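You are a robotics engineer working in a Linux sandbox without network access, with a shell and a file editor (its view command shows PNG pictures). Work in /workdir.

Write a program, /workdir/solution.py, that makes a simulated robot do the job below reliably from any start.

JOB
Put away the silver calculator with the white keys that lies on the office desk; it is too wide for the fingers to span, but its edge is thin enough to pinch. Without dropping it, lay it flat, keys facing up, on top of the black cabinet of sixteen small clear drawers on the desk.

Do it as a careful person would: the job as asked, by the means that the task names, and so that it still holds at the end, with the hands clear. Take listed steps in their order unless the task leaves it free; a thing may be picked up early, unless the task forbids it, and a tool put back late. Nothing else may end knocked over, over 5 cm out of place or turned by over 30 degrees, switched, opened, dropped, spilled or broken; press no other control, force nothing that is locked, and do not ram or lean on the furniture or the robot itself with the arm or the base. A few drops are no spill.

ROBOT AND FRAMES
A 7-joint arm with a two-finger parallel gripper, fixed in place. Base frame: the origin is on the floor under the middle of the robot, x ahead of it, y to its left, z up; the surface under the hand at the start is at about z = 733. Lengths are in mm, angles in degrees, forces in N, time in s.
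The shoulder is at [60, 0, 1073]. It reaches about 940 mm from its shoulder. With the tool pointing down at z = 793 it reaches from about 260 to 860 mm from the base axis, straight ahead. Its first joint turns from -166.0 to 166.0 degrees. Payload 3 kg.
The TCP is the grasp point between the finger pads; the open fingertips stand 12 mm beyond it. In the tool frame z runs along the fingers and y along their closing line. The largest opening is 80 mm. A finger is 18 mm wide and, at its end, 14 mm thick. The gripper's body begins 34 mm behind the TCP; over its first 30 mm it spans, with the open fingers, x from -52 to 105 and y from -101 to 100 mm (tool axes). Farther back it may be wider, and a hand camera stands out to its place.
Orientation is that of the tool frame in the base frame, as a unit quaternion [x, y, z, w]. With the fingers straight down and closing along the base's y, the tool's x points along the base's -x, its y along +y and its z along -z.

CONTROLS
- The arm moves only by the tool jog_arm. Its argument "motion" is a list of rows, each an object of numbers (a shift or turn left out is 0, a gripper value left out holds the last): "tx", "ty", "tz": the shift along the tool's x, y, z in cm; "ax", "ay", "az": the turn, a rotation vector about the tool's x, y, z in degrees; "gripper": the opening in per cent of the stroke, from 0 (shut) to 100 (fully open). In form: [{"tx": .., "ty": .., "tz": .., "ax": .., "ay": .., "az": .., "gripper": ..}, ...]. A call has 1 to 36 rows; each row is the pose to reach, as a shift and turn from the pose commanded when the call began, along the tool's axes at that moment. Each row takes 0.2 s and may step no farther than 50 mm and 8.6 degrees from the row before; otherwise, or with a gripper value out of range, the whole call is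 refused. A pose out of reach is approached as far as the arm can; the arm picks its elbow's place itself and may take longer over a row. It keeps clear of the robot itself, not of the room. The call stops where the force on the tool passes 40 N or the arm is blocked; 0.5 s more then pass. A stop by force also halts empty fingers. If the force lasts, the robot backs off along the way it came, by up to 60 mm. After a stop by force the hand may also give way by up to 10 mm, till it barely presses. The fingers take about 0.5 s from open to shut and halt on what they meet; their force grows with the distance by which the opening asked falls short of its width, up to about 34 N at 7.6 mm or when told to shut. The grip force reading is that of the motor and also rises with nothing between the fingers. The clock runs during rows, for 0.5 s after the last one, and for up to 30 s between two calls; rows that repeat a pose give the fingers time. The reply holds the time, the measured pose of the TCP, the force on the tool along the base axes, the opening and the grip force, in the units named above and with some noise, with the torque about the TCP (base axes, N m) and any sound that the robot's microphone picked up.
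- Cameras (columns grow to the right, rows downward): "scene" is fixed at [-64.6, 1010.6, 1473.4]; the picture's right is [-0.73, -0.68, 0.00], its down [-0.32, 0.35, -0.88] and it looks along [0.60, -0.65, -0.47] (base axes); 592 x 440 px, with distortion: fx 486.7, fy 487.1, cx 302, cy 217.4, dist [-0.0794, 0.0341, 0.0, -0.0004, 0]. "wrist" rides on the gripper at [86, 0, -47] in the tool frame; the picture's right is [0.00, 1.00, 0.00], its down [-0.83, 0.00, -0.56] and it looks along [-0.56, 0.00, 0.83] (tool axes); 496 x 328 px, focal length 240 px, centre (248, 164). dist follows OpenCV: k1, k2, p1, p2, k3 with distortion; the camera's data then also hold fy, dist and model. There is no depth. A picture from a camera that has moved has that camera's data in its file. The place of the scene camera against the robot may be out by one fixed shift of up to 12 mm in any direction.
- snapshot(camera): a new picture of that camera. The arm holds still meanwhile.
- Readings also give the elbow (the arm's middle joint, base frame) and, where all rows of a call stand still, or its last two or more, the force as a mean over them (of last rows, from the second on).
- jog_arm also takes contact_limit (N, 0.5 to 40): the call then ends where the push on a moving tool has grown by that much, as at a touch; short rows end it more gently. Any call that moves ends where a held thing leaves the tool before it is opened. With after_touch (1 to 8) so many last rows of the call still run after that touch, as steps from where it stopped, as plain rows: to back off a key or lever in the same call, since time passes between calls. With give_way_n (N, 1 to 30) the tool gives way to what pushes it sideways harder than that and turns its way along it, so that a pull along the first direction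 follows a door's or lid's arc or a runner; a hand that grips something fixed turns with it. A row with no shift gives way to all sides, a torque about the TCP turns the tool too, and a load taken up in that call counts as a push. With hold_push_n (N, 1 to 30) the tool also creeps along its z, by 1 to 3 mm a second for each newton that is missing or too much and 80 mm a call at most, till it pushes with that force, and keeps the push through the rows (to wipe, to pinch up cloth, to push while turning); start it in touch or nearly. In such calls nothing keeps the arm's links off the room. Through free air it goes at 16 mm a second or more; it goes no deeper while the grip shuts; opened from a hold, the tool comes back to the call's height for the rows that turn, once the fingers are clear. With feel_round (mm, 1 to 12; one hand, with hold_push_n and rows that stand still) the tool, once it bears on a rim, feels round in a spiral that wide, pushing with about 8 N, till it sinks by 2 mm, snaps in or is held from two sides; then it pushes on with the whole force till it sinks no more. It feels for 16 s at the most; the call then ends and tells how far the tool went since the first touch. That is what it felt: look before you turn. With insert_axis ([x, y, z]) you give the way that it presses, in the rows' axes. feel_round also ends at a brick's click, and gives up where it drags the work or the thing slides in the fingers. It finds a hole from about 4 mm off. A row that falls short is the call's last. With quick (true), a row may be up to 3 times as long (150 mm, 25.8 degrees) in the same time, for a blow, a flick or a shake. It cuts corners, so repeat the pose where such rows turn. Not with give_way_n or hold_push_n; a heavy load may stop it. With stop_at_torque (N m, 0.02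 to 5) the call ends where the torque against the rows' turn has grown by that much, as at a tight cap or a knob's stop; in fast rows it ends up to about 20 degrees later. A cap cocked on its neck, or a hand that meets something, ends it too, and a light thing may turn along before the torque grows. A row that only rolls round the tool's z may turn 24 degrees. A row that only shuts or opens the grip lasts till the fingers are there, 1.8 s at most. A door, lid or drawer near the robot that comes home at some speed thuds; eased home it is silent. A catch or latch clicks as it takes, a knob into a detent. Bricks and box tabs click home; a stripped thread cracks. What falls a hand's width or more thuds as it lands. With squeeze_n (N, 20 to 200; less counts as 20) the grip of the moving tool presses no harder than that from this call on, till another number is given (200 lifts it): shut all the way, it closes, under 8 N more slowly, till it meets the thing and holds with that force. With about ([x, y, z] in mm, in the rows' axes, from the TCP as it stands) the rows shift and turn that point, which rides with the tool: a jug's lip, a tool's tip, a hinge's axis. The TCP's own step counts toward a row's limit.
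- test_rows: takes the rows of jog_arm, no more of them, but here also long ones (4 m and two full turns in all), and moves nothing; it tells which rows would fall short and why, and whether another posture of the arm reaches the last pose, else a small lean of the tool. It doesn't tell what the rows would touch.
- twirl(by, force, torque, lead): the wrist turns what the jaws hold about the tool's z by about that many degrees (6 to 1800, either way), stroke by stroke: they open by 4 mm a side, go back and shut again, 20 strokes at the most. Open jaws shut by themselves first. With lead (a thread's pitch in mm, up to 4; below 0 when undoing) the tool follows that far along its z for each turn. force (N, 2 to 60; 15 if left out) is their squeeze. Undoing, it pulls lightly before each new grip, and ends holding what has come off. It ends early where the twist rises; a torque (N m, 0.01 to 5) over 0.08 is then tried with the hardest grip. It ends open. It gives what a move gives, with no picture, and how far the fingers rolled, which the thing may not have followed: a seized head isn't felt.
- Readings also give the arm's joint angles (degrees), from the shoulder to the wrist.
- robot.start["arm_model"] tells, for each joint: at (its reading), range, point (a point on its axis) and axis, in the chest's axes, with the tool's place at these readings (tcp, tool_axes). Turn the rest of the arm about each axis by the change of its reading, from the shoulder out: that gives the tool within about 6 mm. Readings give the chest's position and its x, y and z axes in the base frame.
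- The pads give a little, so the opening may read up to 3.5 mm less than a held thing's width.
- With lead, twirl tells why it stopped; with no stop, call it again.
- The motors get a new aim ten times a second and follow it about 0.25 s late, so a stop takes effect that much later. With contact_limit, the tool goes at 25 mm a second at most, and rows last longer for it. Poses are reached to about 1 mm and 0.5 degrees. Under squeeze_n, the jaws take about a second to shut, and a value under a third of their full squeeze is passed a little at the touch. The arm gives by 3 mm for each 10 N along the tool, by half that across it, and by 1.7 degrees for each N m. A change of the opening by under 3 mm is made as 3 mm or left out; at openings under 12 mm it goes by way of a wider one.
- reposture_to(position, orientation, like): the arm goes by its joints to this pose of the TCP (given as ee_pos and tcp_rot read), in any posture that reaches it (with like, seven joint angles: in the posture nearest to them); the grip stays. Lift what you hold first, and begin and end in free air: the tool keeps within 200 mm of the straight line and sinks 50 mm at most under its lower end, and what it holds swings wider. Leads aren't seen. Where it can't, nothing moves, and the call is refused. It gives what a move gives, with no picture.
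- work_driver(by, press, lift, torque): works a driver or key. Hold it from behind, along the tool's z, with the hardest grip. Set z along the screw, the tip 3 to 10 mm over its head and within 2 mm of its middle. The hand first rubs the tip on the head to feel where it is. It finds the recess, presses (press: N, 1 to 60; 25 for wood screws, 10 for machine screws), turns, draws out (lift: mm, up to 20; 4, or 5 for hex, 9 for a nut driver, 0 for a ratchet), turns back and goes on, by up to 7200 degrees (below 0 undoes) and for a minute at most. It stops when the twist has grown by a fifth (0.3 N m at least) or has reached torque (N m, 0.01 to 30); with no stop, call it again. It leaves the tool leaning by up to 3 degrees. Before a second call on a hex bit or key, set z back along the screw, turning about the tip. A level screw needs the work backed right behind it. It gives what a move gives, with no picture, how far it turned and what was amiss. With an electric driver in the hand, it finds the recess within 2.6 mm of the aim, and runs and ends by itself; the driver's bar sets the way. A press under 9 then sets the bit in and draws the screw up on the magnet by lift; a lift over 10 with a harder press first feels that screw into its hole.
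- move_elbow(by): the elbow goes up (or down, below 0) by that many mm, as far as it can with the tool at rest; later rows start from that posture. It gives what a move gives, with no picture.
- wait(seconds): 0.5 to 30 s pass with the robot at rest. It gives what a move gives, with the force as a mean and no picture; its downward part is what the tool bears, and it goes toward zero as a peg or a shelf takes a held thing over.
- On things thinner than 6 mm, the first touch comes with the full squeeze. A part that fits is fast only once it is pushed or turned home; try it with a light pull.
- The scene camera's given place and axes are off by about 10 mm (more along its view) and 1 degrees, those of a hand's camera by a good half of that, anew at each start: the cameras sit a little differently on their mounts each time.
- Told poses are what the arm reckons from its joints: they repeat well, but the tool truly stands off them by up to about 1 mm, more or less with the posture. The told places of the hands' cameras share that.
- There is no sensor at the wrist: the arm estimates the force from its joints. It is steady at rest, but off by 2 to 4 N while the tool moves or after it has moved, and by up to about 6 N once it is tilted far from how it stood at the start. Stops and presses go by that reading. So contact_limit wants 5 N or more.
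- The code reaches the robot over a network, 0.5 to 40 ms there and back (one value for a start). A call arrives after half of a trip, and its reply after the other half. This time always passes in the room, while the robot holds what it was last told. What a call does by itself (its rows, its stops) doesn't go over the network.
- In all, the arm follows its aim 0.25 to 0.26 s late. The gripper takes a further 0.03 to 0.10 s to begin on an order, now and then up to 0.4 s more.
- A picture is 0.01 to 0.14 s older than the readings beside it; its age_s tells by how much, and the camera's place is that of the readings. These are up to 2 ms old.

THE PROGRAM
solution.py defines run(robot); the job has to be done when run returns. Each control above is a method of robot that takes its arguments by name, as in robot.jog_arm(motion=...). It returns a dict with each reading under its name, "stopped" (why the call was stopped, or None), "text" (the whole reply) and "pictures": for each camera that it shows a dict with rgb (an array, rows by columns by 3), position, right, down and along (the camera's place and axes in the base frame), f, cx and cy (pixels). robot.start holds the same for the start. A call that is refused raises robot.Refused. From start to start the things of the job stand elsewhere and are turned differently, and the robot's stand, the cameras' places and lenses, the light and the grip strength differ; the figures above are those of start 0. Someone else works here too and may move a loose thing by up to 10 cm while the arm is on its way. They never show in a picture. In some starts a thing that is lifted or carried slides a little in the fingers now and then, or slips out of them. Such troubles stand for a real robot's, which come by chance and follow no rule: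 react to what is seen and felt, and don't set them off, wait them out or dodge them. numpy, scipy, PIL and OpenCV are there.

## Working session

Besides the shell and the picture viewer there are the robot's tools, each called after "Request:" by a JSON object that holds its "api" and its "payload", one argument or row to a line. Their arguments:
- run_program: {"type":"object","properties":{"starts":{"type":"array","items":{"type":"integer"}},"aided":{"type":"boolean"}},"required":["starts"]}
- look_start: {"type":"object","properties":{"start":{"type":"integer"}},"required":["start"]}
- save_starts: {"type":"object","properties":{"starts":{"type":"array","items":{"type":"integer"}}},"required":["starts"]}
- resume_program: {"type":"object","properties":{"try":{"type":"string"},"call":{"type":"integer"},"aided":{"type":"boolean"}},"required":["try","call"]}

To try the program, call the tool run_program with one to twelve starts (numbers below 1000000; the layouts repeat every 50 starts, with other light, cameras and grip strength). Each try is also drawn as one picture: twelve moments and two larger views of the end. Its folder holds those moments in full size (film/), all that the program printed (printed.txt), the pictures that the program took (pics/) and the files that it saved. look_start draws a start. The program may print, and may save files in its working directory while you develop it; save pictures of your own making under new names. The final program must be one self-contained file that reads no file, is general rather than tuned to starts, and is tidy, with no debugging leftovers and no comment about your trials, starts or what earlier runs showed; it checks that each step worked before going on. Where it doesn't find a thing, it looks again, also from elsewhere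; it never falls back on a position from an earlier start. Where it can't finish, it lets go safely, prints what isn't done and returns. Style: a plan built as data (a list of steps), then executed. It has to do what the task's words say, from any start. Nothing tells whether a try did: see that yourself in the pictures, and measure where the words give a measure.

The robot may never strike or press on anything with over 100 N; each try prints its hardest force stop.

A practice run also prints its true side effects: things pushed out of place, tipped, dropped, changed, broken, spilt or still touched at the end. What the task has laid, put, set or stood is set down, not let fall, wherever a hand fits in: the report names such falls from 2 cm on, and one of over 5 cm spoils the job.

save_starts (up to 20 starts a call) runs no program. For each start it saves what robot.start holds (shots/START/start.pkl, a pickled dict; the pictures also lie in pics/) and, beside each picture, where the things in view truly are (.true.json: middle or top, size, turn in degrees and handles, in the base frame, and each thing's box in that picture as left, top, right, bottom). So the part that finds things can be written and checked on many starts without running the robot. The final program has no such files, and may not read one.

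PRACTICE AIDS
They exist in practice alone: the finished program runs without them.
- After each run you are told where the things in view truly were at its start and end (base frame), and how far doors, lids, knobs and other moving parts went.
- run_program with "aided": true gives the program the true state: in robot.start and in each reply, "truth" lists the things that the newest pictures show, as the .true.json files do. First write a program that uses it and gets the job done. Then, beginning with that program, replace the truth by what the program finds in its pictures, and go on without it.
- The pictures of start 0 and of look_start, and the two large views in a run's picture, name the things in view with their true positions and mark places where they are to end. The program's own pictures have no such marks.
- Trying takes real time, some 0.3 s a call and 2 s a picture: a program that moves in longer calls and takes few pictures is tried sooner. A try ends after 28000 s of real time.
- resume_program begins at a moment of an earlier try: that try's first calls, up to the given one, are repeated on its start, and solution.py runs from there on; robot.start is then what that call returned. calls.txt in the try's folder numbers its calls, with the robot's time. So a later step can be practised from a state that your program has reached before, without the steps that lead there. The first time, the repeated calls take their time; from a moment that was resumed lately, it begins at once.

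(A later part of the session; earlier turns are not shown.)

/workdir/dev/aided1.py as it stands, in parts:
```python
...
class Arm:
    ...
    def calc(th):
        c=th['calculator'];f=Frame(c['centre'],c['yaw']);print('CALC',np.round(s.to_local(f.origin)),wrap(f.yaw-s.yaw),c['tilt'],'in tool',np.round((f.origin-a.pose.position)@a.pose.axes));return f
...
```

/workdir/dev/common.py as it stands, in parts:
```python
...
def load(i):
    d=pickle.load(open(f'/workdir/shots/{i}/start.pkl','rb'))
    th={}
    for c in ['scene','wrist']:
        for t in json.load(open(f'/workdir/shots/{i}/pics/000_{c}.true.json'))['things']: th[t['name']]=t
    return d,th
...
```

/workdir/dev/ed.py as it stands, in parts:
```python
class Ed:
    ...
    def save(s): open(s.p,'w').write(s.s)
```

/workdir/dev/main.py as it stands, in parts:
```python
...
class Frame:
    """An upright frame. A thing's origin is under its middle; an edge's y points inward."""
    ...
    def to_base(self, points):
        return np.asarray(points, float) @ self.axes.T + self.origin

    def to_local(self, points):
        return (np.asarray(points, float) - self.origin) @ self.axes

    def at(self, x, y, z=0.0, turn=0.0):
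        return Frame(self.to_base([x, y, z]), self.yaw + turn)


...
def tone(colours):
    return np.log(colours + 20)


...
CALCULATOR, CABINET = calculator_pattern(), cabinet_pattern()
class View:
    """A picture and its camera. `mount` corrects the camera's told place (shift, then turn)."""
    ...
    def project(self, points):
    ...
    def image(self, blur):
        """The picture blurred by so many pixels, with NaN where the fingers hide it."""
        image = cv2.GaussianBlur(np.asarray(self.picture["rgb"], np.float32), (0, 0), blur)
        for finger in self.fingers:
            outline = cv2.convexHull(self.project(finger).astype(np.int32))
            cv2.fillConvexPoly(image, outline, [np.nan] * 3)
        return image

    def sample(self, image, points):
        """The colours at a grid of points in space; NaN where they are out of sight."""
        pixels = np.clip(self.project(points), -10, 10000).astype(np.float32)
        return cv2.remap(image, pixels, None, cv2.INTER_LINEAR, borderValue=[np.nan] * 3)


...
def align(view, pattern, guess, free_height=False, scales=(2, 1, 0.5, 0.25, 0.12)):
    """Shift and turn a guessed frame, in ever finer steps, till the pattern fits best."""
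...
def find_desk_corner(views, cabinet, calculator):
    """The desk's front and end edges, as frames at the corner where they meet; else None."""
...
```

```bash
cd /workdir && python3 -c "
from PIL import Image
import json
d='runs/030_start42/pics/'
ns=['032','038','046','052','060','063']
W=Image.new('RGB',(2*744,3*492))
for i,n in enumerate(ns):
    im=Image.open(d+n+'_wrist.png').resize((744,492),Image.LANCZOS)
    W.paste(im,((i%2)*744,(i//2)*492))
    print(n,json.load(open(d+n+'_wrist.json')))
W.save('/tmp/m42.png')
"; cat dev/wrap.py; cat dev/lg.sh
```

```text
032 {'position': [463.0, 109.2, 976.1], 'right': [-0.259, 0.9658, -0.0014], 'down': [0.9361, 0.2514, 0.2459], 'along': [0.2379, 0.0623, -0.9693], 'f': 239.6, 'cx': 248.0, 'cy': 164.0, 'age_s': 0.047}
038 {'position': [455.2, 27.3, 803.9], 'right': [-0.8213, 0.5705, 0.0001], 'down': [0.4719, 0.6792, 0.5622], 'along': [0.3207, 0.4618, -0.827], 'f': 239.6, 'cx': 248.0, 'cy': 164.0, 'age_s': 0.025}
046 {'position': [400.3, 54.1, 975.6], 'right': [-0.1573, 0.9876, 0.0005], 'down': [0.9563, 0.1522, 0.2497], 'along': [0.2465, 0.0399, -0.9684], 'f': 239.6, 'cx': 248.0, 'cy': 164.0, 'age_s': 0.021}
052 {'position': [476.5, 50.4, 785.7], 'right': [-0.6971, -0.717, -0.0047], 'down': [-0.5931, 0.5728, 0.5658], 'along': [-0.403, 0.3972, -0.8245], 'f': 239.6, 'cx': 248.0, 'cy': 164.0, 'age_s': 0.03}
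060 {'position': [438.9, 22.7, 975.9], 'right': [-0.0571, 0.9984, -0.0011], 'down': [0.968, 0.0556, 0.2445], 'along': [0.2442, 0.0129, -0.9697], 'f': 239.6, 'cx': 248.0, 'cy': 164.0, 'age_s': 0.05}
063 {'position': [433.5, 239.6, 1183.8], 'right': [-0.5375, 0.8433, 0.0011], 'down': [0.8433, 0.5375, 0.0032], 'along': [0.002, 0.0027, -1.0], 'f': 239.6, 'cx': 248.0, 'cy': 164.0, 'age_s': 0.037}


# ======== development wrapper (logs only) ========
import pickle, traceback
np.set_printoptions(suppress=True, precision=1, linewidth=200)
_run, _align, _fit = run, align, fit_mount
class Spy:
    def __init__(s, r):
        s.r=r; s.start=r.start; s.Refused=r.Refused; s.log=[]; s.step=''; s.last=r.start; s.f=open('log.txt','w')
        s.th={t['name']:t for t in r.start.get('truth',[])}; s.job=None
    def say(s,*a): print(*a,file=s.f,flush=True)
    def note(s,r):
        t={t['name']:t for t in r.get('truth',[])}; s.th.update(t); return t.get('calculator')
    def snapshot(s,camera):
        r=s.r.snapshot(camera=camera); c=s.note(r)
        s.log.append(dict(step=s.step,cam=camera,pic=r['pictures'][camera],calc=c,mount=s.job.arm.mount,rd={k:v for k,v in s.last.items() if k!='pictures'}))
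        return r
    def __getattr__(s,n):
        def f(**k):
            try: r=getattr(s.r,n)(**k)
            except s.Refused as e: s.say('   REFUSED',n,e,np.array(k.get('position',0)),np.round(k.get('like',0))); raise
            s.last=r
            if n!='wait': s.say('     ',n,r['time'],r['ee_pos'],'F',r['wrist_force'],'op',r['opening'],r['finger_force'],'q',np.round(r['joint angles']).astype(int),(r['stopped'] or '')[:150],[l for l in r['text'].split('\n') if 'sound' in l or 'hear' in l] or '')
            return r
        return f
def run(robot):
    global align, fit_mount
    s=Spy(robot)
    def align(view,pattern,guess,*a,**k):
        m=_align(view,pattern,guess,*a,**k)
        if 'scales' not in k and not s.step.startswith('calib'): s.say('    match','calc' if pattern is CALCULATOR else 'cab',f'{m.score:.2f}',m.frame.origin,round(wrap(m.frame.yaw),1))
        return m
    def fit_mount(*a):
        r=_fit(*a); s.say('  mount',np.round(r[0],2).tolist(),round(r[2],2)); return r
    def wrapped(step):
        def act(job):
            s.step=step.name; s.job=job; s.say('>',step.name)
            try: step.action(job)
            except Trouble as e: s.say('  TROUBLE',e); raise
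            if 'calculator' in s.th and job.arm.holding: s.snapshot('wrist'); s.snapshot('scene')
            c=s.th.get('calculator'); k=s.th.get('spares cabinet top')
            if c and job.arm.holding:
                P=job.arm.pose; s.say('  inhand',(c['centre']-P.position)@P.axes,'yaw',round(wrap(c['yaw']-bearing(P.axes[:,2]),180)),'tilt',c['tilt'])
            elif c and job.calculator: s.say('  calc err',job.calculator.origin+10*UP-c['centre'],round(wrap(job.calculator.yaw-c['yaw']),1),'true in cab',job.cabinet.to_local(c['centre']),round(wrap(c['yaw']-job.cabinet.yaw)))
            if k and step.name.endswith('the cabinet') and not job.arm.holding: s.say('  cab err',job.cabinet.to_local(k['top'])-300*UP,round(wrap(job.cabinet.yaw-k['yaw']),1))
            if 'edges' in step.name: s.say('  edges',job.cabinet.to_local(job.front.origin),job.cabinet.to_local(job.end.origin),round(wrap(job.front.yaw-job.cabinet.yaw),2),round(wrap(job.end.yaw-job.cabinet.yaw-90),2))
            if 'choose' in step.name: s.say('  berth',job.cabinet.to_local(job.berth.origin),job.roll,job.pitch,'shoulder',job.cabinet.to_local(job.arm.kinematics.shoulder))
        return step._replace(action=act)
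    orig=list(PLAN); PLAN[:]=[wrapped(x) for x in orig]
    try: _run(s)
    except Exception: s.say(traceback.format_exc()); raise
    finally:
        PLAN[:]=orig; j=s.job
        pickle.dump(dict(log=s.log,cab=j.cabinet and (j.cabinet.origin,j.cabinet.yaw),th=s.th),open('snaps.pkl','wb'))
#!/bin/bash
if [ -n "$3" ]; then R="/$2/,/$3/p"; else R="/$2/,\$p"; fi
sed -n "$R" runs/$1/log.txt | tr -s ' ' | sed 's/reposture_to/rep/;s/jog_arm/jog/' | cut -c1-${W:-170}
```

View /tmp/m42.png

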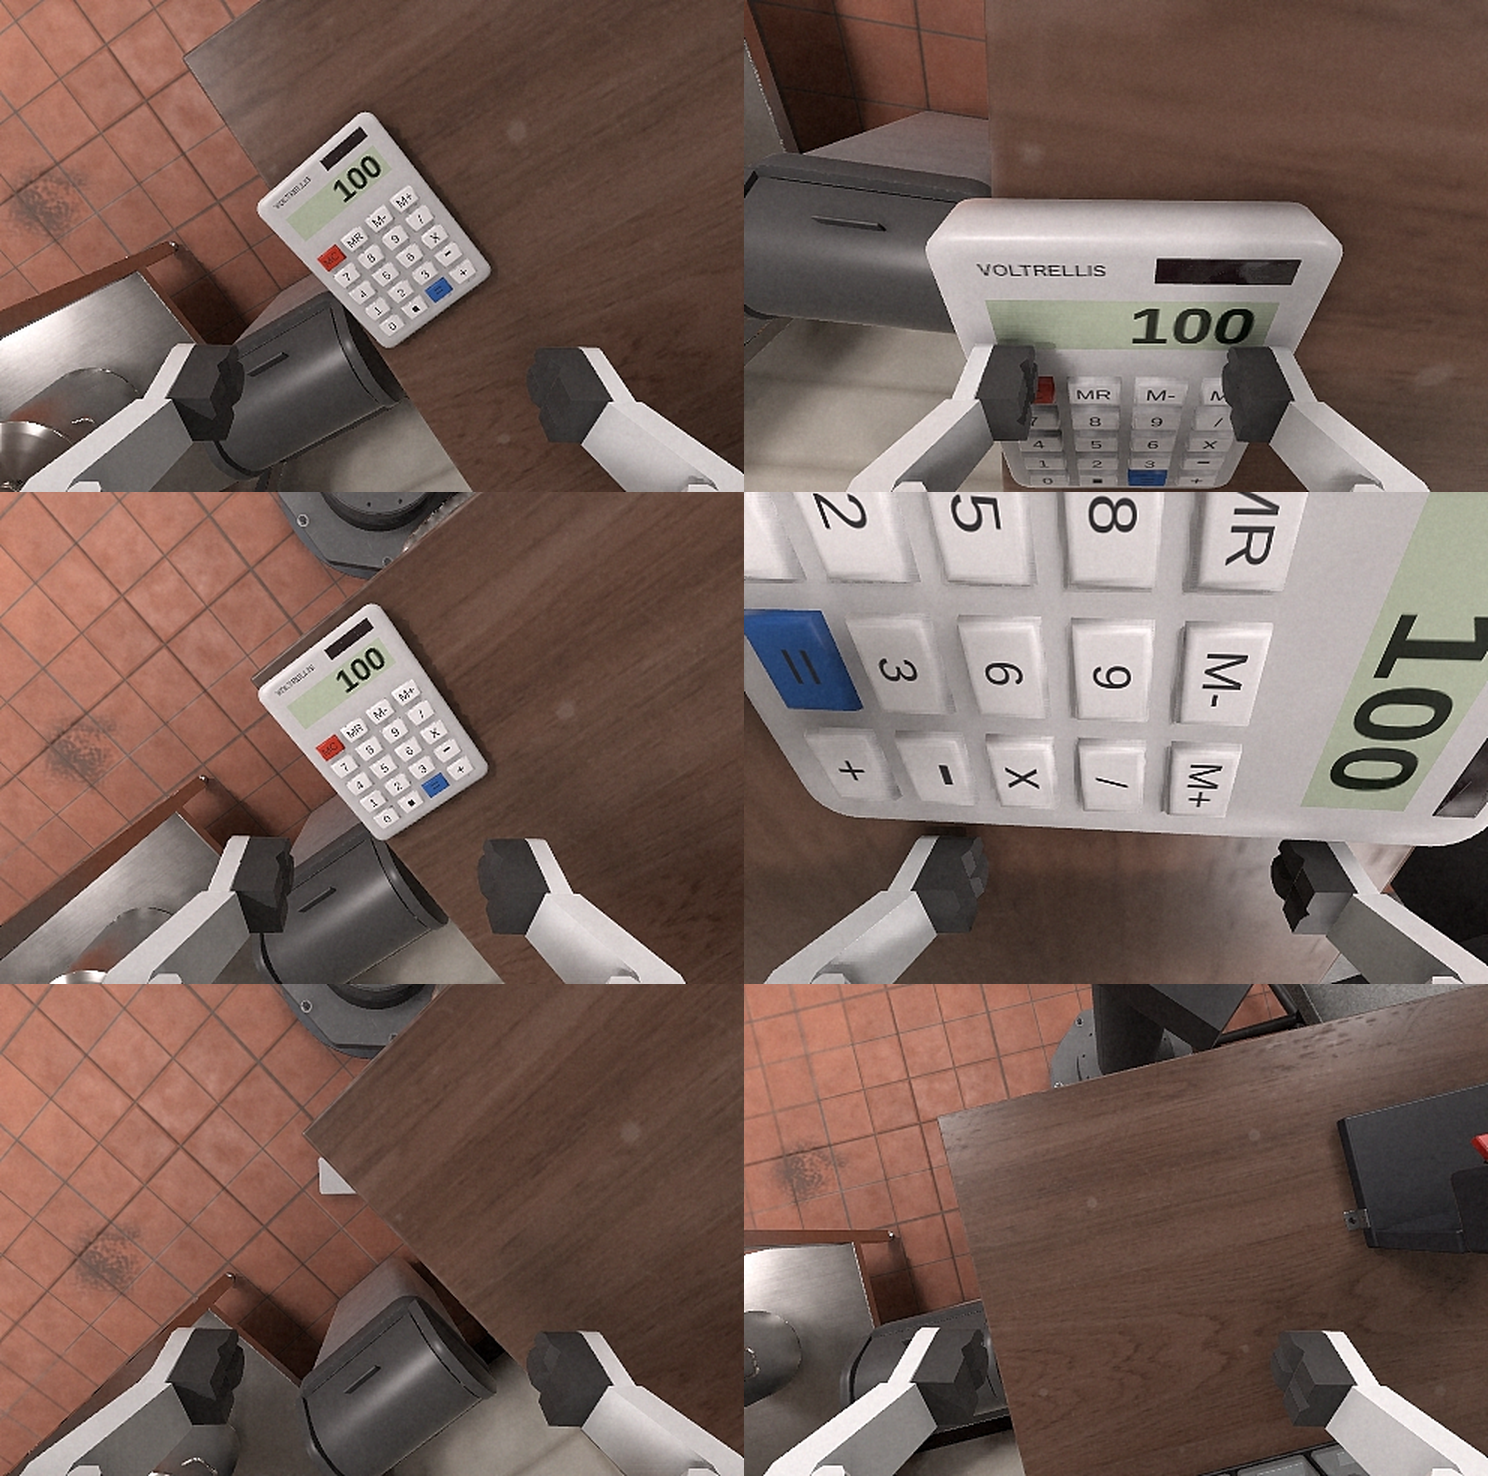

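View /workdir/runs/030_start42/film/05_62s.png

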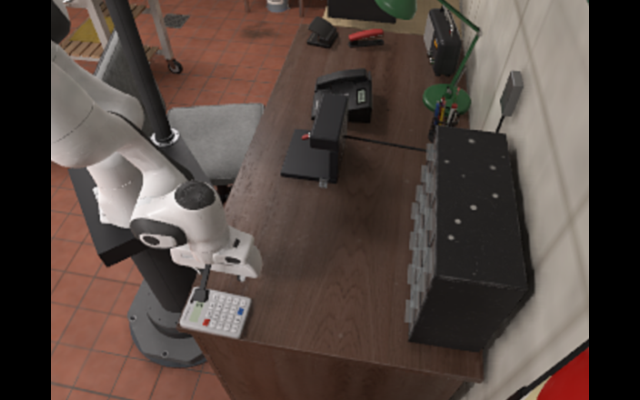

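```bash
cd /workdir && cat dev/main.py dev/wrap.py > solution.py && python3 -c "
from PIL import Image
import json
d='runs/030_start42/pics/'
ns=['010','014','017','021','025','029']
W=Image.new('RGB',(2*744,3*492))
for i,n in enumerate(ns):
    im=Image.open(d+n+'_wrist.png').resize((744,492),Image.LANCZOS)
    W.paste(im,((i%2)*744,(i//2)*492))
W.save('/tmp/m42b.png')
"
```

```text
(no output)
```

View /tmp/m42b.png

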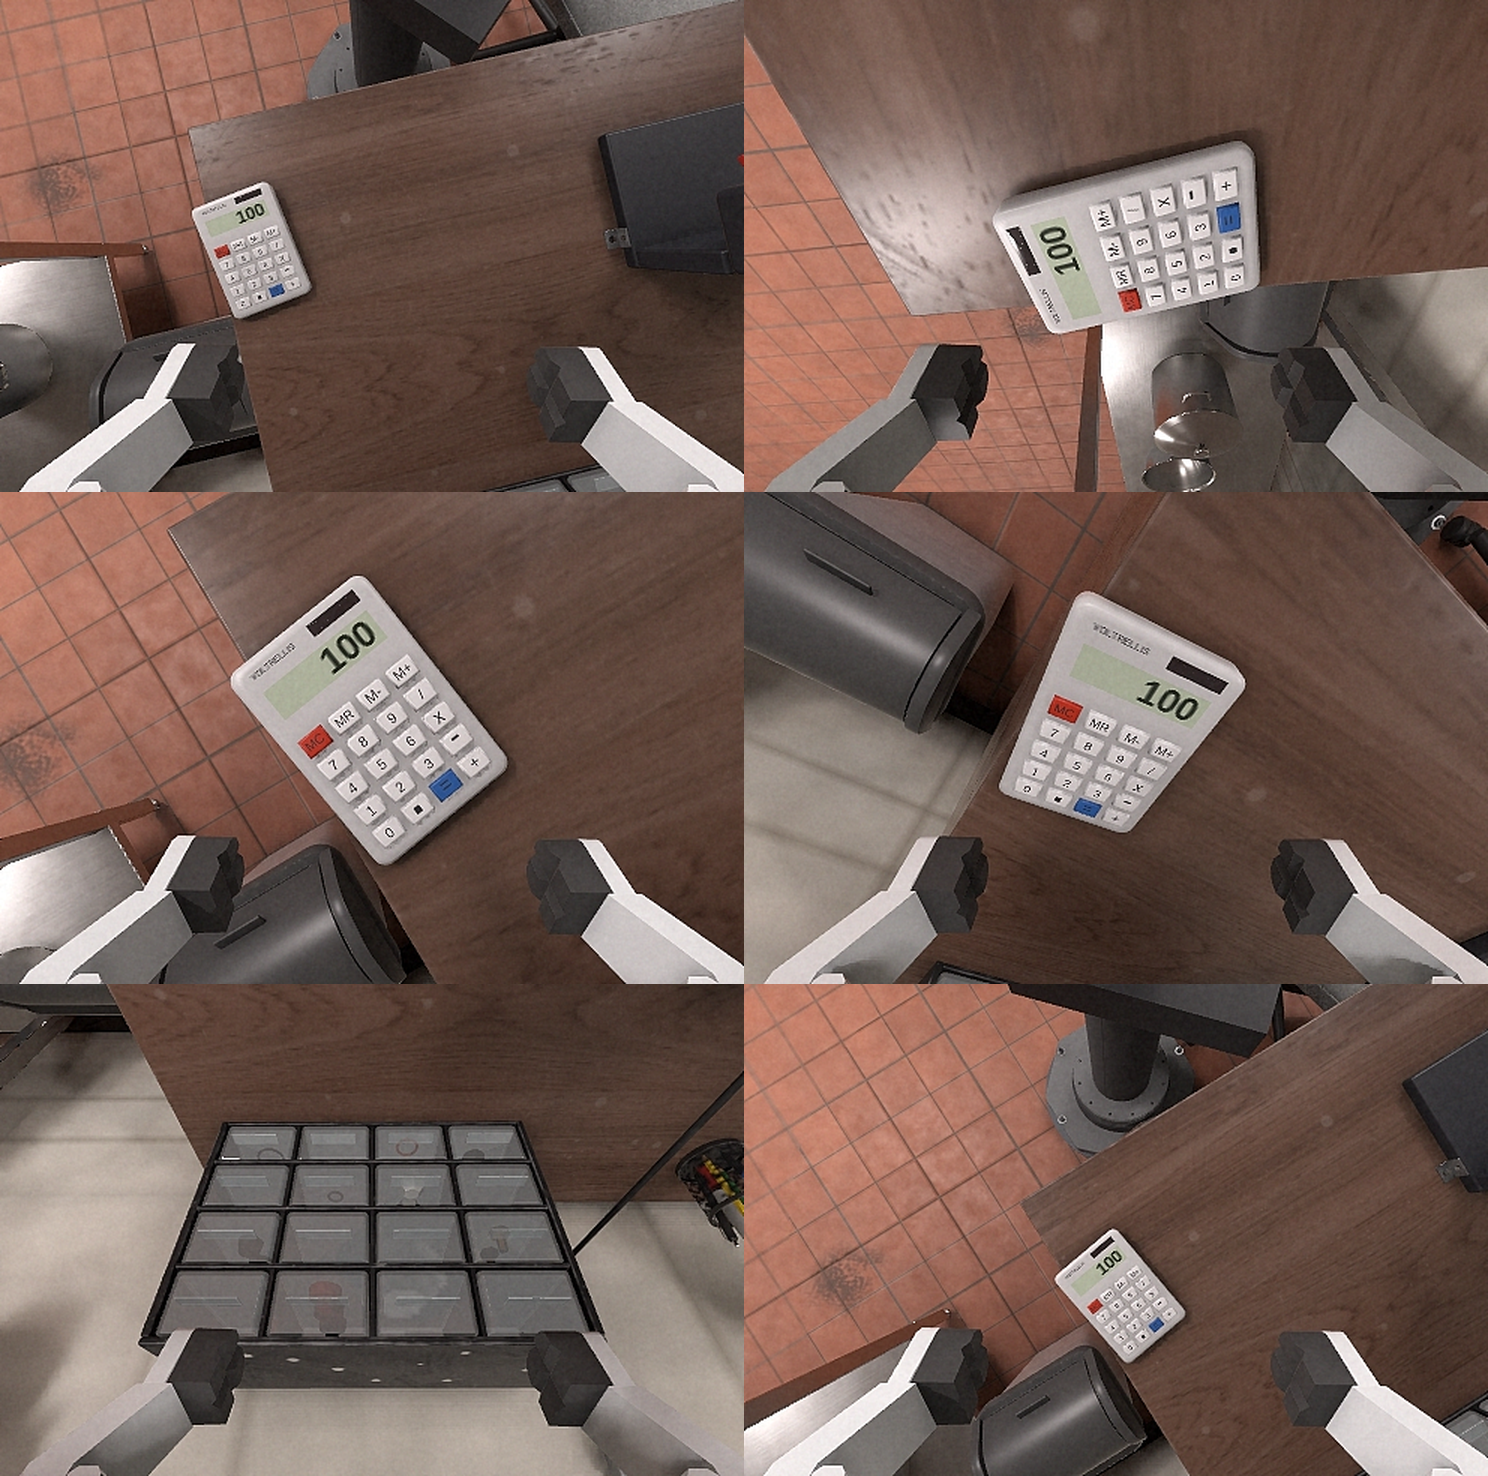

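Request:
{"api": "run_program", "payload": {
  "starts": [42],
  "aided": true
}}

```text
start 42: the program ran to its end; ended at 150 s after 111 calls; force stops 0; side effects: calculator tipped; calculator on the floor; calculator was dropped, not set down; calculator was let fall 71 cm into its place; picture: runs/031_start42/film.png
truly, at the start (base frame, mm): calculator middle [525.0, 126.0, 732.0], turned 145.0 degrees; spares cabinet top top [669.0, 591.0, 1022.0], turned -43.0 degrees; spare knob middle [674.0, 525.0, 965.0], turned -67.0 degrees; bill lamp switch middle [197.0, 480.0, 868.0], turned to -25.0 degrees (shut -25.0, open 25.0)
truly, at the end (base frame, mm): spares cabinet top top [669.0, 591.0, 1022.0], turned -43.0 degrees
truly, parts that move: bill lamp switch turns from -25 (shut) to 25 (open) degrees: -25 at the start, -25 to -25 on the way, -25 at the end; top second spares cabinet drawer slides from 0 (shut) to 125 (open) mm: 0 at the start, 0 to 0 on the way, 0 at the end; top third spares cabinet drawer slides from 0 (shut) to 125 (open) mm: 0 at the start, 0 to 0 on the way, 0 at the end; top left spares cabinet drawer slides from 0 (shut) to 125 (open) mm: 0 at the start, 0 to 0 on the way, 0 at the end; top right spares cabinet drawer slides from 0 (shut) to 125 (open) mm: 0 at the start, 0 to 0 on the way, 0 at the end; second second spares cabinet drawer slides from 0 (shut) to 125 (open) mm: 0 at the start, 0 to 0 on the way, 0 at the end; second third spares cabinet drawer slides from 0 (shut) to 125 (open) mm: 0 at the start, 0 to 0 on the way, 0 at the end; second left spares cabinet drawer slides from 0 (shut) to 125 (open) mm: 0 at the start, 0 to 0 on the way, 0 at the end
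Could not push it part way over the edge: the calculator does not overhang as it should
Could not find the calculator: the calculator is nowhere in sight
Could not find the calculator: the calculator is nowhere in sight
Could not find the calculator: the calculator is nowhere in sight
Could not find the calculator: the calculator is nowhere in sight
Could not find the calculator: the calculator is nowhere in sight
Could not find the calculator: the calculator is nowhere in sight
Could not find the calculator: the calculator is nowhere in sight
Not done: find the calculator; calibrate the hand camera; measure the cabinet; measure the desk's edges; choose an edge of the desk; line the calculator up with the edge; push it part way over the edge; pinch its overhanging side; lift it; carry it to the cabinet; set it down across the top's front edge; push it fully onto the top
```

```bash
cd /workdir && cp dev/main.py solution.py; W=220 dev/lg.sh 031_start42 "find the cabinet" "TROUBLE" | head -90; grep -h "edges \[" runs/02[47]_*/log.txt | tr -s ' '
```

```text
> find the cabinet
 match cab 0.91 [670.5 593.3 715.3] -43.6
 cab err [ 0.6 -2.7 6.7] -0.6
> view the cabinet from the front
 rep 5.8 [470.1, 381.8, 1103.9] F [-1.5, 0.6, 1.2] op 80.0 0.0 q [ 41 -8 2 130 3 39 -5] 
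 match cab 0.94 [671.9 594.4 712.8] -43.9
> find the calculator
 rep 11.7 [469.7, 267.4, 1086.8] F [-2.2, 0.5, -1.6] op 80.0 0.0 q [ 35 11 -2 99 0 103 0] 
 match calc 0.91 [517.9 120.6 717. ] 144.9
 calc err [-7.1 -5.4 -5. ] -0.1 true in cab [ 219.2 -439.2 19.2] -171
> calibrate the hand camera
 rep 16.2 [489.8, 153.3, 861.3] F [-1.0, 0.6, 0.9] op 80.0 0.2 q [ 32 8 -12 146 4 26 67] 
 rep 20.6 [569.1, 142.0, 858.2] F [-0.7, 1.6, -1.6] op 80.0 0.0 q [ 25 34 -11 102 5 79 -4] 
 rep 24.8 [511.0, 84.7, 862.9] F [0.5, 0.9, 0.5] op 80.0 0.1 q [ 19 8 -8 146 3 27 -72] 
 mount [-7.08, 6.34, -4.01, -0.22, 0.8, -0.09] 0.35
 calc err [-0.2 -0.7 0.7] -0.0 true in cab [ 219.2 -439.2 19.2] -171
> measure the cabinet
 rep 31.2 [470.2, 384.2, 1101.4] F [0.3, -0.6, 0.3] op 80.0 0.0 q [ 34 -8 9 130 4 38 -5] 
 match cab 0.93 [673.1 594.9 721.3] -43.5
 match cab 0.93 [672.5 593.9 722.7] -43.6
 calc err [-0.2 -0.7 0.7] -0.0 true in cab [ 216. -440.5 9.3] -171
 cab err [-0.5 -4.5 -0.7] -0.6
> measure the desk's edges
 rep 37.1 [481.7, 110.5, 1096.2] F [-1.7, 1.2, -1.7] op 80.0 0.0 q [ 19 2 -4 110 0 102 0] 
 calc err [-0.2 -0.7 0.7] -0.0 true in cab [ 216. -440.5 9.3] -171
 edges [ 286.3 -608.7 0. ] [ 284.2 -608.7 0. ] 0.46 -0.22
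> choose an edge of the desk
 calc err [-0.2 -0.7 0.7] -0.0 true in cab [ 216. -440.5 9.3] -171
 berth [ 284.5 -528.7 0. ] 90 0 shoulder [ -33.7 -852.6 350.3]
> line the calculator up with the edge
 rep 40.8 [526.2, 124.6, 901.5] F [-2.0, 0.2, 1.6] op 80.0 0.0 q [ 15 14 0 125 0 61 0] 
 match calc 0.92 [524.9 125.5 722.7] 145.1
 rep 44.3 [505.3, 98.2, 773.0] F [-0.5, 0.5, 0.8] op 80.0 0.1 q [ -1 23 11 143 -16 15 -31] 
 jog 45.7 [505.2, 98.0, 772.9] F [-0.5, 0.7, 0.9] op 52.0 0.1 q [ -1 23 11 143 -16 15 -31] 
 jog 46.8 [506.0, 97.5, 757.0] F [-1.1, 0.2, 0.5] op 52.0 0.1 q [ 1 26 8 142 -18 12 -29] 
 match calc 0.81 [524.3 125.2 722.7] 145.6
 jog 50.5 [505.8, 97.3, 752.9] F [-1.8, -0.1, 2.7] op 52.1 0.1 q [ 1 27 8 142 -18 12 -29] stopped in row 11: the force on the tool changed by as much as was asked; the commanded pose now lies on the row's line, as far al
 jog 52.9 [441.4, 39.3, 753.0] F [0.0, 2.1, 11.6] op 52.0 0.0 q [ -2 21 4 155 -18 3 -27] 
 jog 54.0 [439.5, 38.7, 818.7] F [-2.2, 0.6, -0.8] op 52.0 0.1 q [-13 7 17 159 -8 14 -35] 
 rep 55.8 [464.5, 62.9, 902.1] F [-1.0, -0.3, -2.2] op 52.0 0.1 q [ 7 3 2 140 0 57 0] 
 match calc 0.92 [463.5 64. 722.7] 135.9
 calc err [-0.5 -0. 0.7] -0.1 true in cab [ 214.7 -527.4 9.3] 180
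> push it part way over the edge
 jog 58.8 [464.6, 62.8, 901.9] F [-0.9, -0.3, -2.2] op 80.0 0.0 q [ 7 3 2 140 0 57 0] 
 rep 61.2 [411.6, 113.6, 796.0] F [-1.0, -0.9, 1.2] op 80.0 0.0 q [ 9 12 3 156 -74 14 -52] 
 jog 64.0 [411.6, 114.4, 741.7] F [-3.3, -1.1, 1.6] op 80.0 0.0 q [ 9 24 2 148 -92 13 -34] 
 match calc 0.89 [464. 62. 722.7] 135.8
 jog 69.0 [458.0, 69.1, 741.3] F [-3.5, 0.9, 1.2] op 80.0 0.1 q [ 5 26 -1 144 -90 10 -43] 
 jog 69.7 [452.3, 75.5, 741.3] F [-0.4, -0.5, 1.7] op 80.0 0.0 q [ 5 26 -1 144 -91 11 -41] ['heard: thud']
 jog 71.0 [452.5, 75.3, 800.5] F [-2.3, -1.1, 0.0] op 80.0 0.1 q [ 2 13 3 152 -70 13 -63] 
 rep 73.4 [503.9, 25.4, 901.9] F [-0.8, -0.1, -0.7] op 80.0 0.0 q [ 1 8 3 133 0 59 0] 
 match calc 0.63 [620.4 175.3 722.7] -32.0
 TROUBLE the calculator does not overhang as it should
 edges [ 264.2 -612.1 0. ] [ 263.3 -612.1 0. ] -0.12 -0.4
 edges [ 261.5 -609.4 0. ] [ 259.4 -609.4 0. ] 0.62 -0.05
 edges [ 260.4 -610.9 0. ] [ 258.3 -610.9 0. ] 0.19 -0.48
 edges [ 260. -610.7 0. ] [ 256.6 -610.7 0. ] 0.54 -0.56
 edges [ 263.5 -610.2 0. ] [ 261.8 -610.2 0. ] 0.36 -0.19
 edges [ 259.7 -613.2 0. ] [ 258.5 -613.2 0. ] 0.0 -0.39
 edges [ 259.7 -612.2 0. ] [ 256.5 -612.2 0. ] 0.18 -0.83
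 edges [ 256.1 -611.7 0. ] [ 253.6 -611.6 0. ] 0.17 -0.64
 edges [ 261. -610.1 0. ] [ 257.4 -610.1 0. ] 0.58 -0.56
 edges [ 256.9 -611.8 0. ] [ 254.6 -611.8 0. ] 0.22 -0.53
 edges [ 263.9 -610.1 0. ] [ 262.7 -610.1 0. ] 0.33 -0.06
 edges [ 264.6 -611.1 0. ] [ 263.2 -611.1 0. ] 0.13 -0.29
 edges [ 258.5 -611.4 0. ] [ 257.8 -611.4 0. ] 0.02 -0.21
 edges [ 258.6 -613.9 0. ] [ 258.3 -613.9 0. ] -0.31 -0.41
 edges [ 259.4 -613.3 0. ] [ 258.7 -613.3 0. ] -0.15 -0.38
 edges [ 271.8 -604.2 0. ] [ 270.2 -604.2 0. ] 1.04 0.53
 edges [ 254.4 -612.6 0. ] [ 251.8 -612.5 0. ] 0.08 -0.75
 edges [ 263.4 -610.6 0. ] [ 261.9 -610.6 0. ] 0.43 -0.05
 edges [ 264.2 -610.8 0. ] [ 262.1 -610.8 0. ] 0.41 -0.29
 edges [ 265.9 -609.2 0. ] [ 264.1 -609.2 0. ] 0.52 -0.07
 edges [ 261.6 -610.6 0. ] [ 259.3 -610.6 0. ] 0.29 -0.46
```

```bash
cd /workdir && ls dev | tr '\n' ' '; echo; ls runs/*/snaps.pkl | wc -l; cat > dev/edge_dbg.py <<'E'
import pickle,sys,numpy as np,cv2
sys.path.insert(0,'dev'); import main as M
np.set_printoptions(suppress=True,precision=2,linewidth=200)
D=pickle.load(open('runs/031_start42/snaps.pkl','rb'))
cab=M.Frame(*D['cab']); L=D['log']
for i,l in enumerate(L[:16]): print(i,l['step'],l['cam'],l['calc'] and l['calc']['centre'])
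def view(l,mount):
    rd=l['rd']; axes=M.Rotation.from_quat(rd['tcp_rot']).as_matrix(); position=np.array(rd['ee_pos'])
    finger = np.array([(x, rd["opening"] / 2 + y, z) for x in (-13, 13) for y, z in ((-2, 14), (17, 14), (-2, -34), (30, -34))])
    return M.View(l['pic'],mount,[position + (finger * [1, side, 1]) @ axes.T for side in (-1, 1)])
mount=L[-1]['mount']
vs=[view(L[2],mount),view(L[7],mount)]
c=L[7]['calc']; calc=M.Frame(np.array(c['centre'])-[0,0,10],c['yaw'])
inside=cab.at(180,-608+180,turn=90)
along, out = np.arange(-160, 160, 4.0), np.arange(200.0)
y, x = np.meshgrid(-out, along)
points = inside.to_base(np.dstack([x, y, 0 * x]))
raw=np.array([v.sample(v.image(0.7), points) for v in vs])
strips=M.tone(raw); strips += 2 * (strips - strips.mean(3, keepdims=True))
x, y, _ = np.abs(calc.to_local(points)).transpose(2, 0, 1)
m=(x < 65) & (y < 87.5); strips[:, m] = np.nan; raw[:,m]=np.nan
co=np.linalg.norm(np.roll(strips,4,2)-np.roll(strips,-4,2),axis=3)
for k in range(66,116,2): print(180+k,np.isfinite(co).sum(1)[:,k],(co>.15).sum(1)[:,k])
im=np.hstack([cv2.resize(np.nan_to_num(r,nan=255).astype(np.uint8),(600,960),interpolation=cv2.INTER_NEAREST) for r in raw])
cv2.imwrite('/tmp/e.png',im[...,::-1])
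# false positive
v=view(L[12],mount); print(L[12]['step'])
f=M.Frame([620.4,175.3,722.7],-32)
print(np.isfinite(v.sample(v.image(1),f.to_base(M.CALCULATOR.points)[None])[...,0]).mean(), v.project(f.origin))
E
python3 dev/edge_dbg.py
```

```text
aided1.py base.py close_dbg.py common.py drags.py ed.py edge2_dbg.py edge_dbg.py fake.py first.py kin.py lg.sh like_dbg.py main.py main_v1.py main_v2.py main_v3.py main_v4.py main_v5.py main_v6.py main_v7.py main_v8.py main_v9.py mast.py mast2.py match_dbg.py mont.py motion.py probe_mast.py probe_touch.py scores.py sim.py stands.py vision.py wrap.py 
99
0 find the cabinet wrist [525.0, 126.0, 732.0]
1 view the cabinet from the front wrist [525.0, 126.0, 732.0]
2 find the calculator wrist [525.0, 126.0, 732.0]
3 calibrate the hand camera wrist [525.0, 126.0, 732.0]
4 calibrate the hand camera wrist [525.0, 126.0, 732.0]
5 calibrate the hand camera wrist [525.0, 126.0, 732.0]
6 measure the cabinet wrist [525.0, 126.0, 732.0]
7 measure the desk's edges wrist [525.0, 126.0, 732.0]
8 line the calculator up with the edge wrist [525.0, 126.0, 732.0]
9 line the calculator up with the edge wrist [525.0, 126.0, 732.0]
10 line the calculator up with the edge wrist [464.0, 64.0, 732.0]
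11 push it part way over the edge wrist [464.0, 64.0, 732.0]
12 push it part way over the edge wrist [572.0, -39.0, -2.0]
13 find the calculator wrist [572.0, -39.0, -2.0]
14 find the calculator wrist [572.0, -39.0, -2.0]
15 find the calculator wrist [572.0, -39.0, -2.0]
246 [16 35] [1 0]
248 [16 35] [0 0]
250 [16 35] [0 0]
252 [16 35] [0 0]
254 [17 36] [1 0]
256 [17 36] [0 0]
258 [17 36] [14  3]
260 [17 36] [17 15]
262 [17 36] [17 34]
264 [17 36] [17 36]
266 [17 36] [17 36]
268 [17 36] [17 36]
270 [17 36] [ 2 33]
272 [17 37] [ 3 18]
274 [17 40] [16 22]
276 [21 44] [19 27]
278 [24 47] [22 30]
280 [27 51] [ 6 34]
282 [30 54] [25 39]
284 [34 58] [34 55]
286 [37 61] [37 43]
288 [40 64] [ 1 35]
290 [44 68] [ 1 35]
292 [47 71] [ 1 49]
294 [50 74] [ 0 47]
push it part way over the edge
0.21524064171122995 [364.81 257.46]
```

View /tmp/e.png

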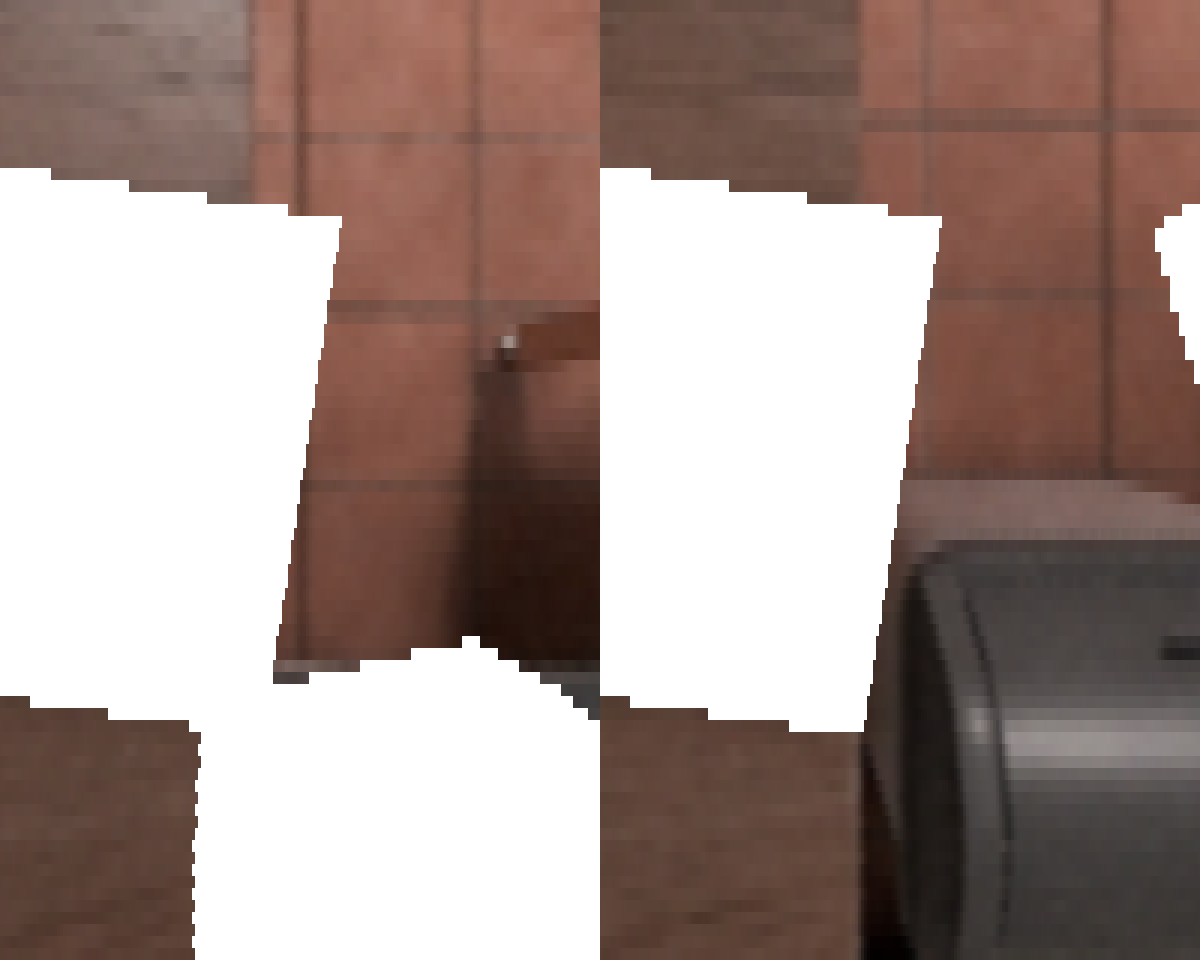

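```bash
cd /workdir && cat > dev/edge_set.py <<'E'
import pickle,sys,glob,numpy as np
sys.path.insert(0,'dev'); import main as M
def view(l,mount):
    rd=l['rd']; axes=M.Rotation.from_quat(rd['tcp_rot']).as_matrix(); position=np.array(rd['ee_pos'])
    finger = np.array([(x, rd["opening"] / 2 + y, z) for x in (-13, 13) for y, z in ((-2, 14), (17, 14), (-2, -34), (30, -34))])
    return M.View(l['pic'],mount,[position + (finger * [1, side, 1]) @ axes.T for side in (-1, 1)])
def cases():
    for p in sorted(glob.glob('runs/*/snaps.pkl')):
        D=pickle.load(open(p,'rb'))
        if not isinstance(D,dict) or not D.get('cab'): continue
        L=[l for l in D['log'] if l['cam']=='wrist']
        e=[i for i,l in enumerate(L) if "desk's edges" in l['step']]
        o=[i for i,l in enumerate(L) if l['step']=='find the calculator' and e and i<e[0]]
        if not e or not o or not L[o[-1]]['calc']: continue
        mount=L[e[0]]['mount']; c=L[e[0]]['calc'] or L[o[-1]]['calc']
        yield p.split('/')[1],M.Frame(*D['cab']),M.Frame(np.array(c['centre'])-[0,0,10],c['yaw']),[view(L[i],mount) for i in [o[-1]]+e],L,mount
E
cat > dev/edge_stats.py <<'E'
from edge_set import *
np.set_printoptions(suppress=True,precision=2,linewidth=200)
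def prof(views,inside,half,calc):
    along, out = np.arange(-half, half, 4.0), np.arange(500.0)
    y, x = np.meshgrid(-out, along)
    points = inside.to_base(np.dstack([x, y, 0 * x]))
    strips=np.array([M.tone(v.sample(v.image(0.7), points)) for v in views]); strips += 2 * (strips - strips.mean(3, keepdims=True))
    x, y, _ = np.abs(calc.to_local(points)).transpose(2, 0, 1)
    strips[:, (x < 65) & (y < 87.5)] = np.nan
    st=np.roll(strips,4,2)-np.roll(strips,-4,2); st[:,:,:4]=st[:,:,-4:]=0
    co=np.linalg.norm(st,axis=3); n=np.isfinite(co).sum(1)
    return n,(co>.15).sum(1)/np.maximum(n,1)
R=[]
for name,cab,calc,vs,L,mount in cases():
    E=M.find_desk_corner(vs[-2:],cab,calc)
    if not E: print(name,'none',len(vs)); continue
    f=cab.to_local(E[0].origin)[1]; e=cab.to_local(E[1].at(180,0).origin)[0]
    if '031' in name: e=265
    row=[]
    for ins,half,k in ((cab.at(40,-300),150,int(-300-f)),(cab.at(180,f+180,turn=90),160,int(e-180)),(cab.at(180,f+235,turn=90),220,int(e-180))):
        n,s=prof(vs[-2:],ins,half,calc)
        row+=[n[:,:k+6].min(),s[:,:k-11].max(),s.min(0)[:k-11].max(),s.min(0)[k-8:k+5].max()]
    R.append(row)
    if max(row[1::4])>.35 or min(row[3::4])<.9 or min(row[0::4])<25: print(name,len(vs),np.array(row))
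R=np.array(R); print(len(R)); print(R.min(0)); print(np.median(R,0)); print(R.max(0))
E
PYTHONPATH=dev python3 dev/edge_stats.py
```

```text
Traceback (most recent call last):
  File "/workdir/dev/edge_stats.py", line 1, in <module>
    from edge_set import *
  File "/workdir/dev/edge_set.py", line 2, in <module>
    sys.path.insert(0,'dev'); import main as M
                              ^^^^^^^^^^^^^^^^
  File "/workdir/dev/main.py", line 12, in <module>
    import cv2
ModuleNotFoundError: No module named 'cv2'
```

```bash
cd /workdir && cat > dev/sight_stats.py <<'E'
from edge_set import *
import collections
S=collections.defaultdict(list)
for name,cab,calc,vs,L,mount in cases():
    if int(name[:3])<14: continue
    for l in L:
        c=l['calc']
        if not c or not any(k in l['step'] for k in ('find the calc','calibrate','line the','part way','fully')): continue
        v=view(l,mount); f=M.Frame(np.array(c['centre'])-[0,0,10],c['yaw'])
        d=np.linalg.norm(f.origin-v.position)
        if d<170: continue
        m=M.align(v,M.CALCULATOR,f,True)
        sh=np.isfinite(v.sample(v.image(1),m.frame.to_base(M.CALCULATOR.points)[None])[...,0]).mean()
        S[l['step']].append((round(m.score,2),round(sh,2),name))
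for k,v in S.items():
    print(k,len(v),'\n  lowest score',[(float(a),float(b),c) for a,b,c in sorted(v)[:5]],'\n  least shown',[(float(a),float(b),c) for a,b,c in sorted(v,key=lambda t:t[1])[:5]])
E
PYTHONPATH=dev python3 dev/sight_stats.py
```

```text
Traceback (most recent call last):
  File "/workdir/dev/sight_stats.py", line 1, in <module>
    from edge_set import *
  File "/workdir/dev/edge_set.py", line 2, in <module>
    sys.path.insert(0,'dev'); import main as M
                              ^^^^^^^^^^^^^^^^
  File "/workdir/dev/main.py", line 12, in <module>
    import cv2
ModuleNotFoundError: No module named 'cv2'
```

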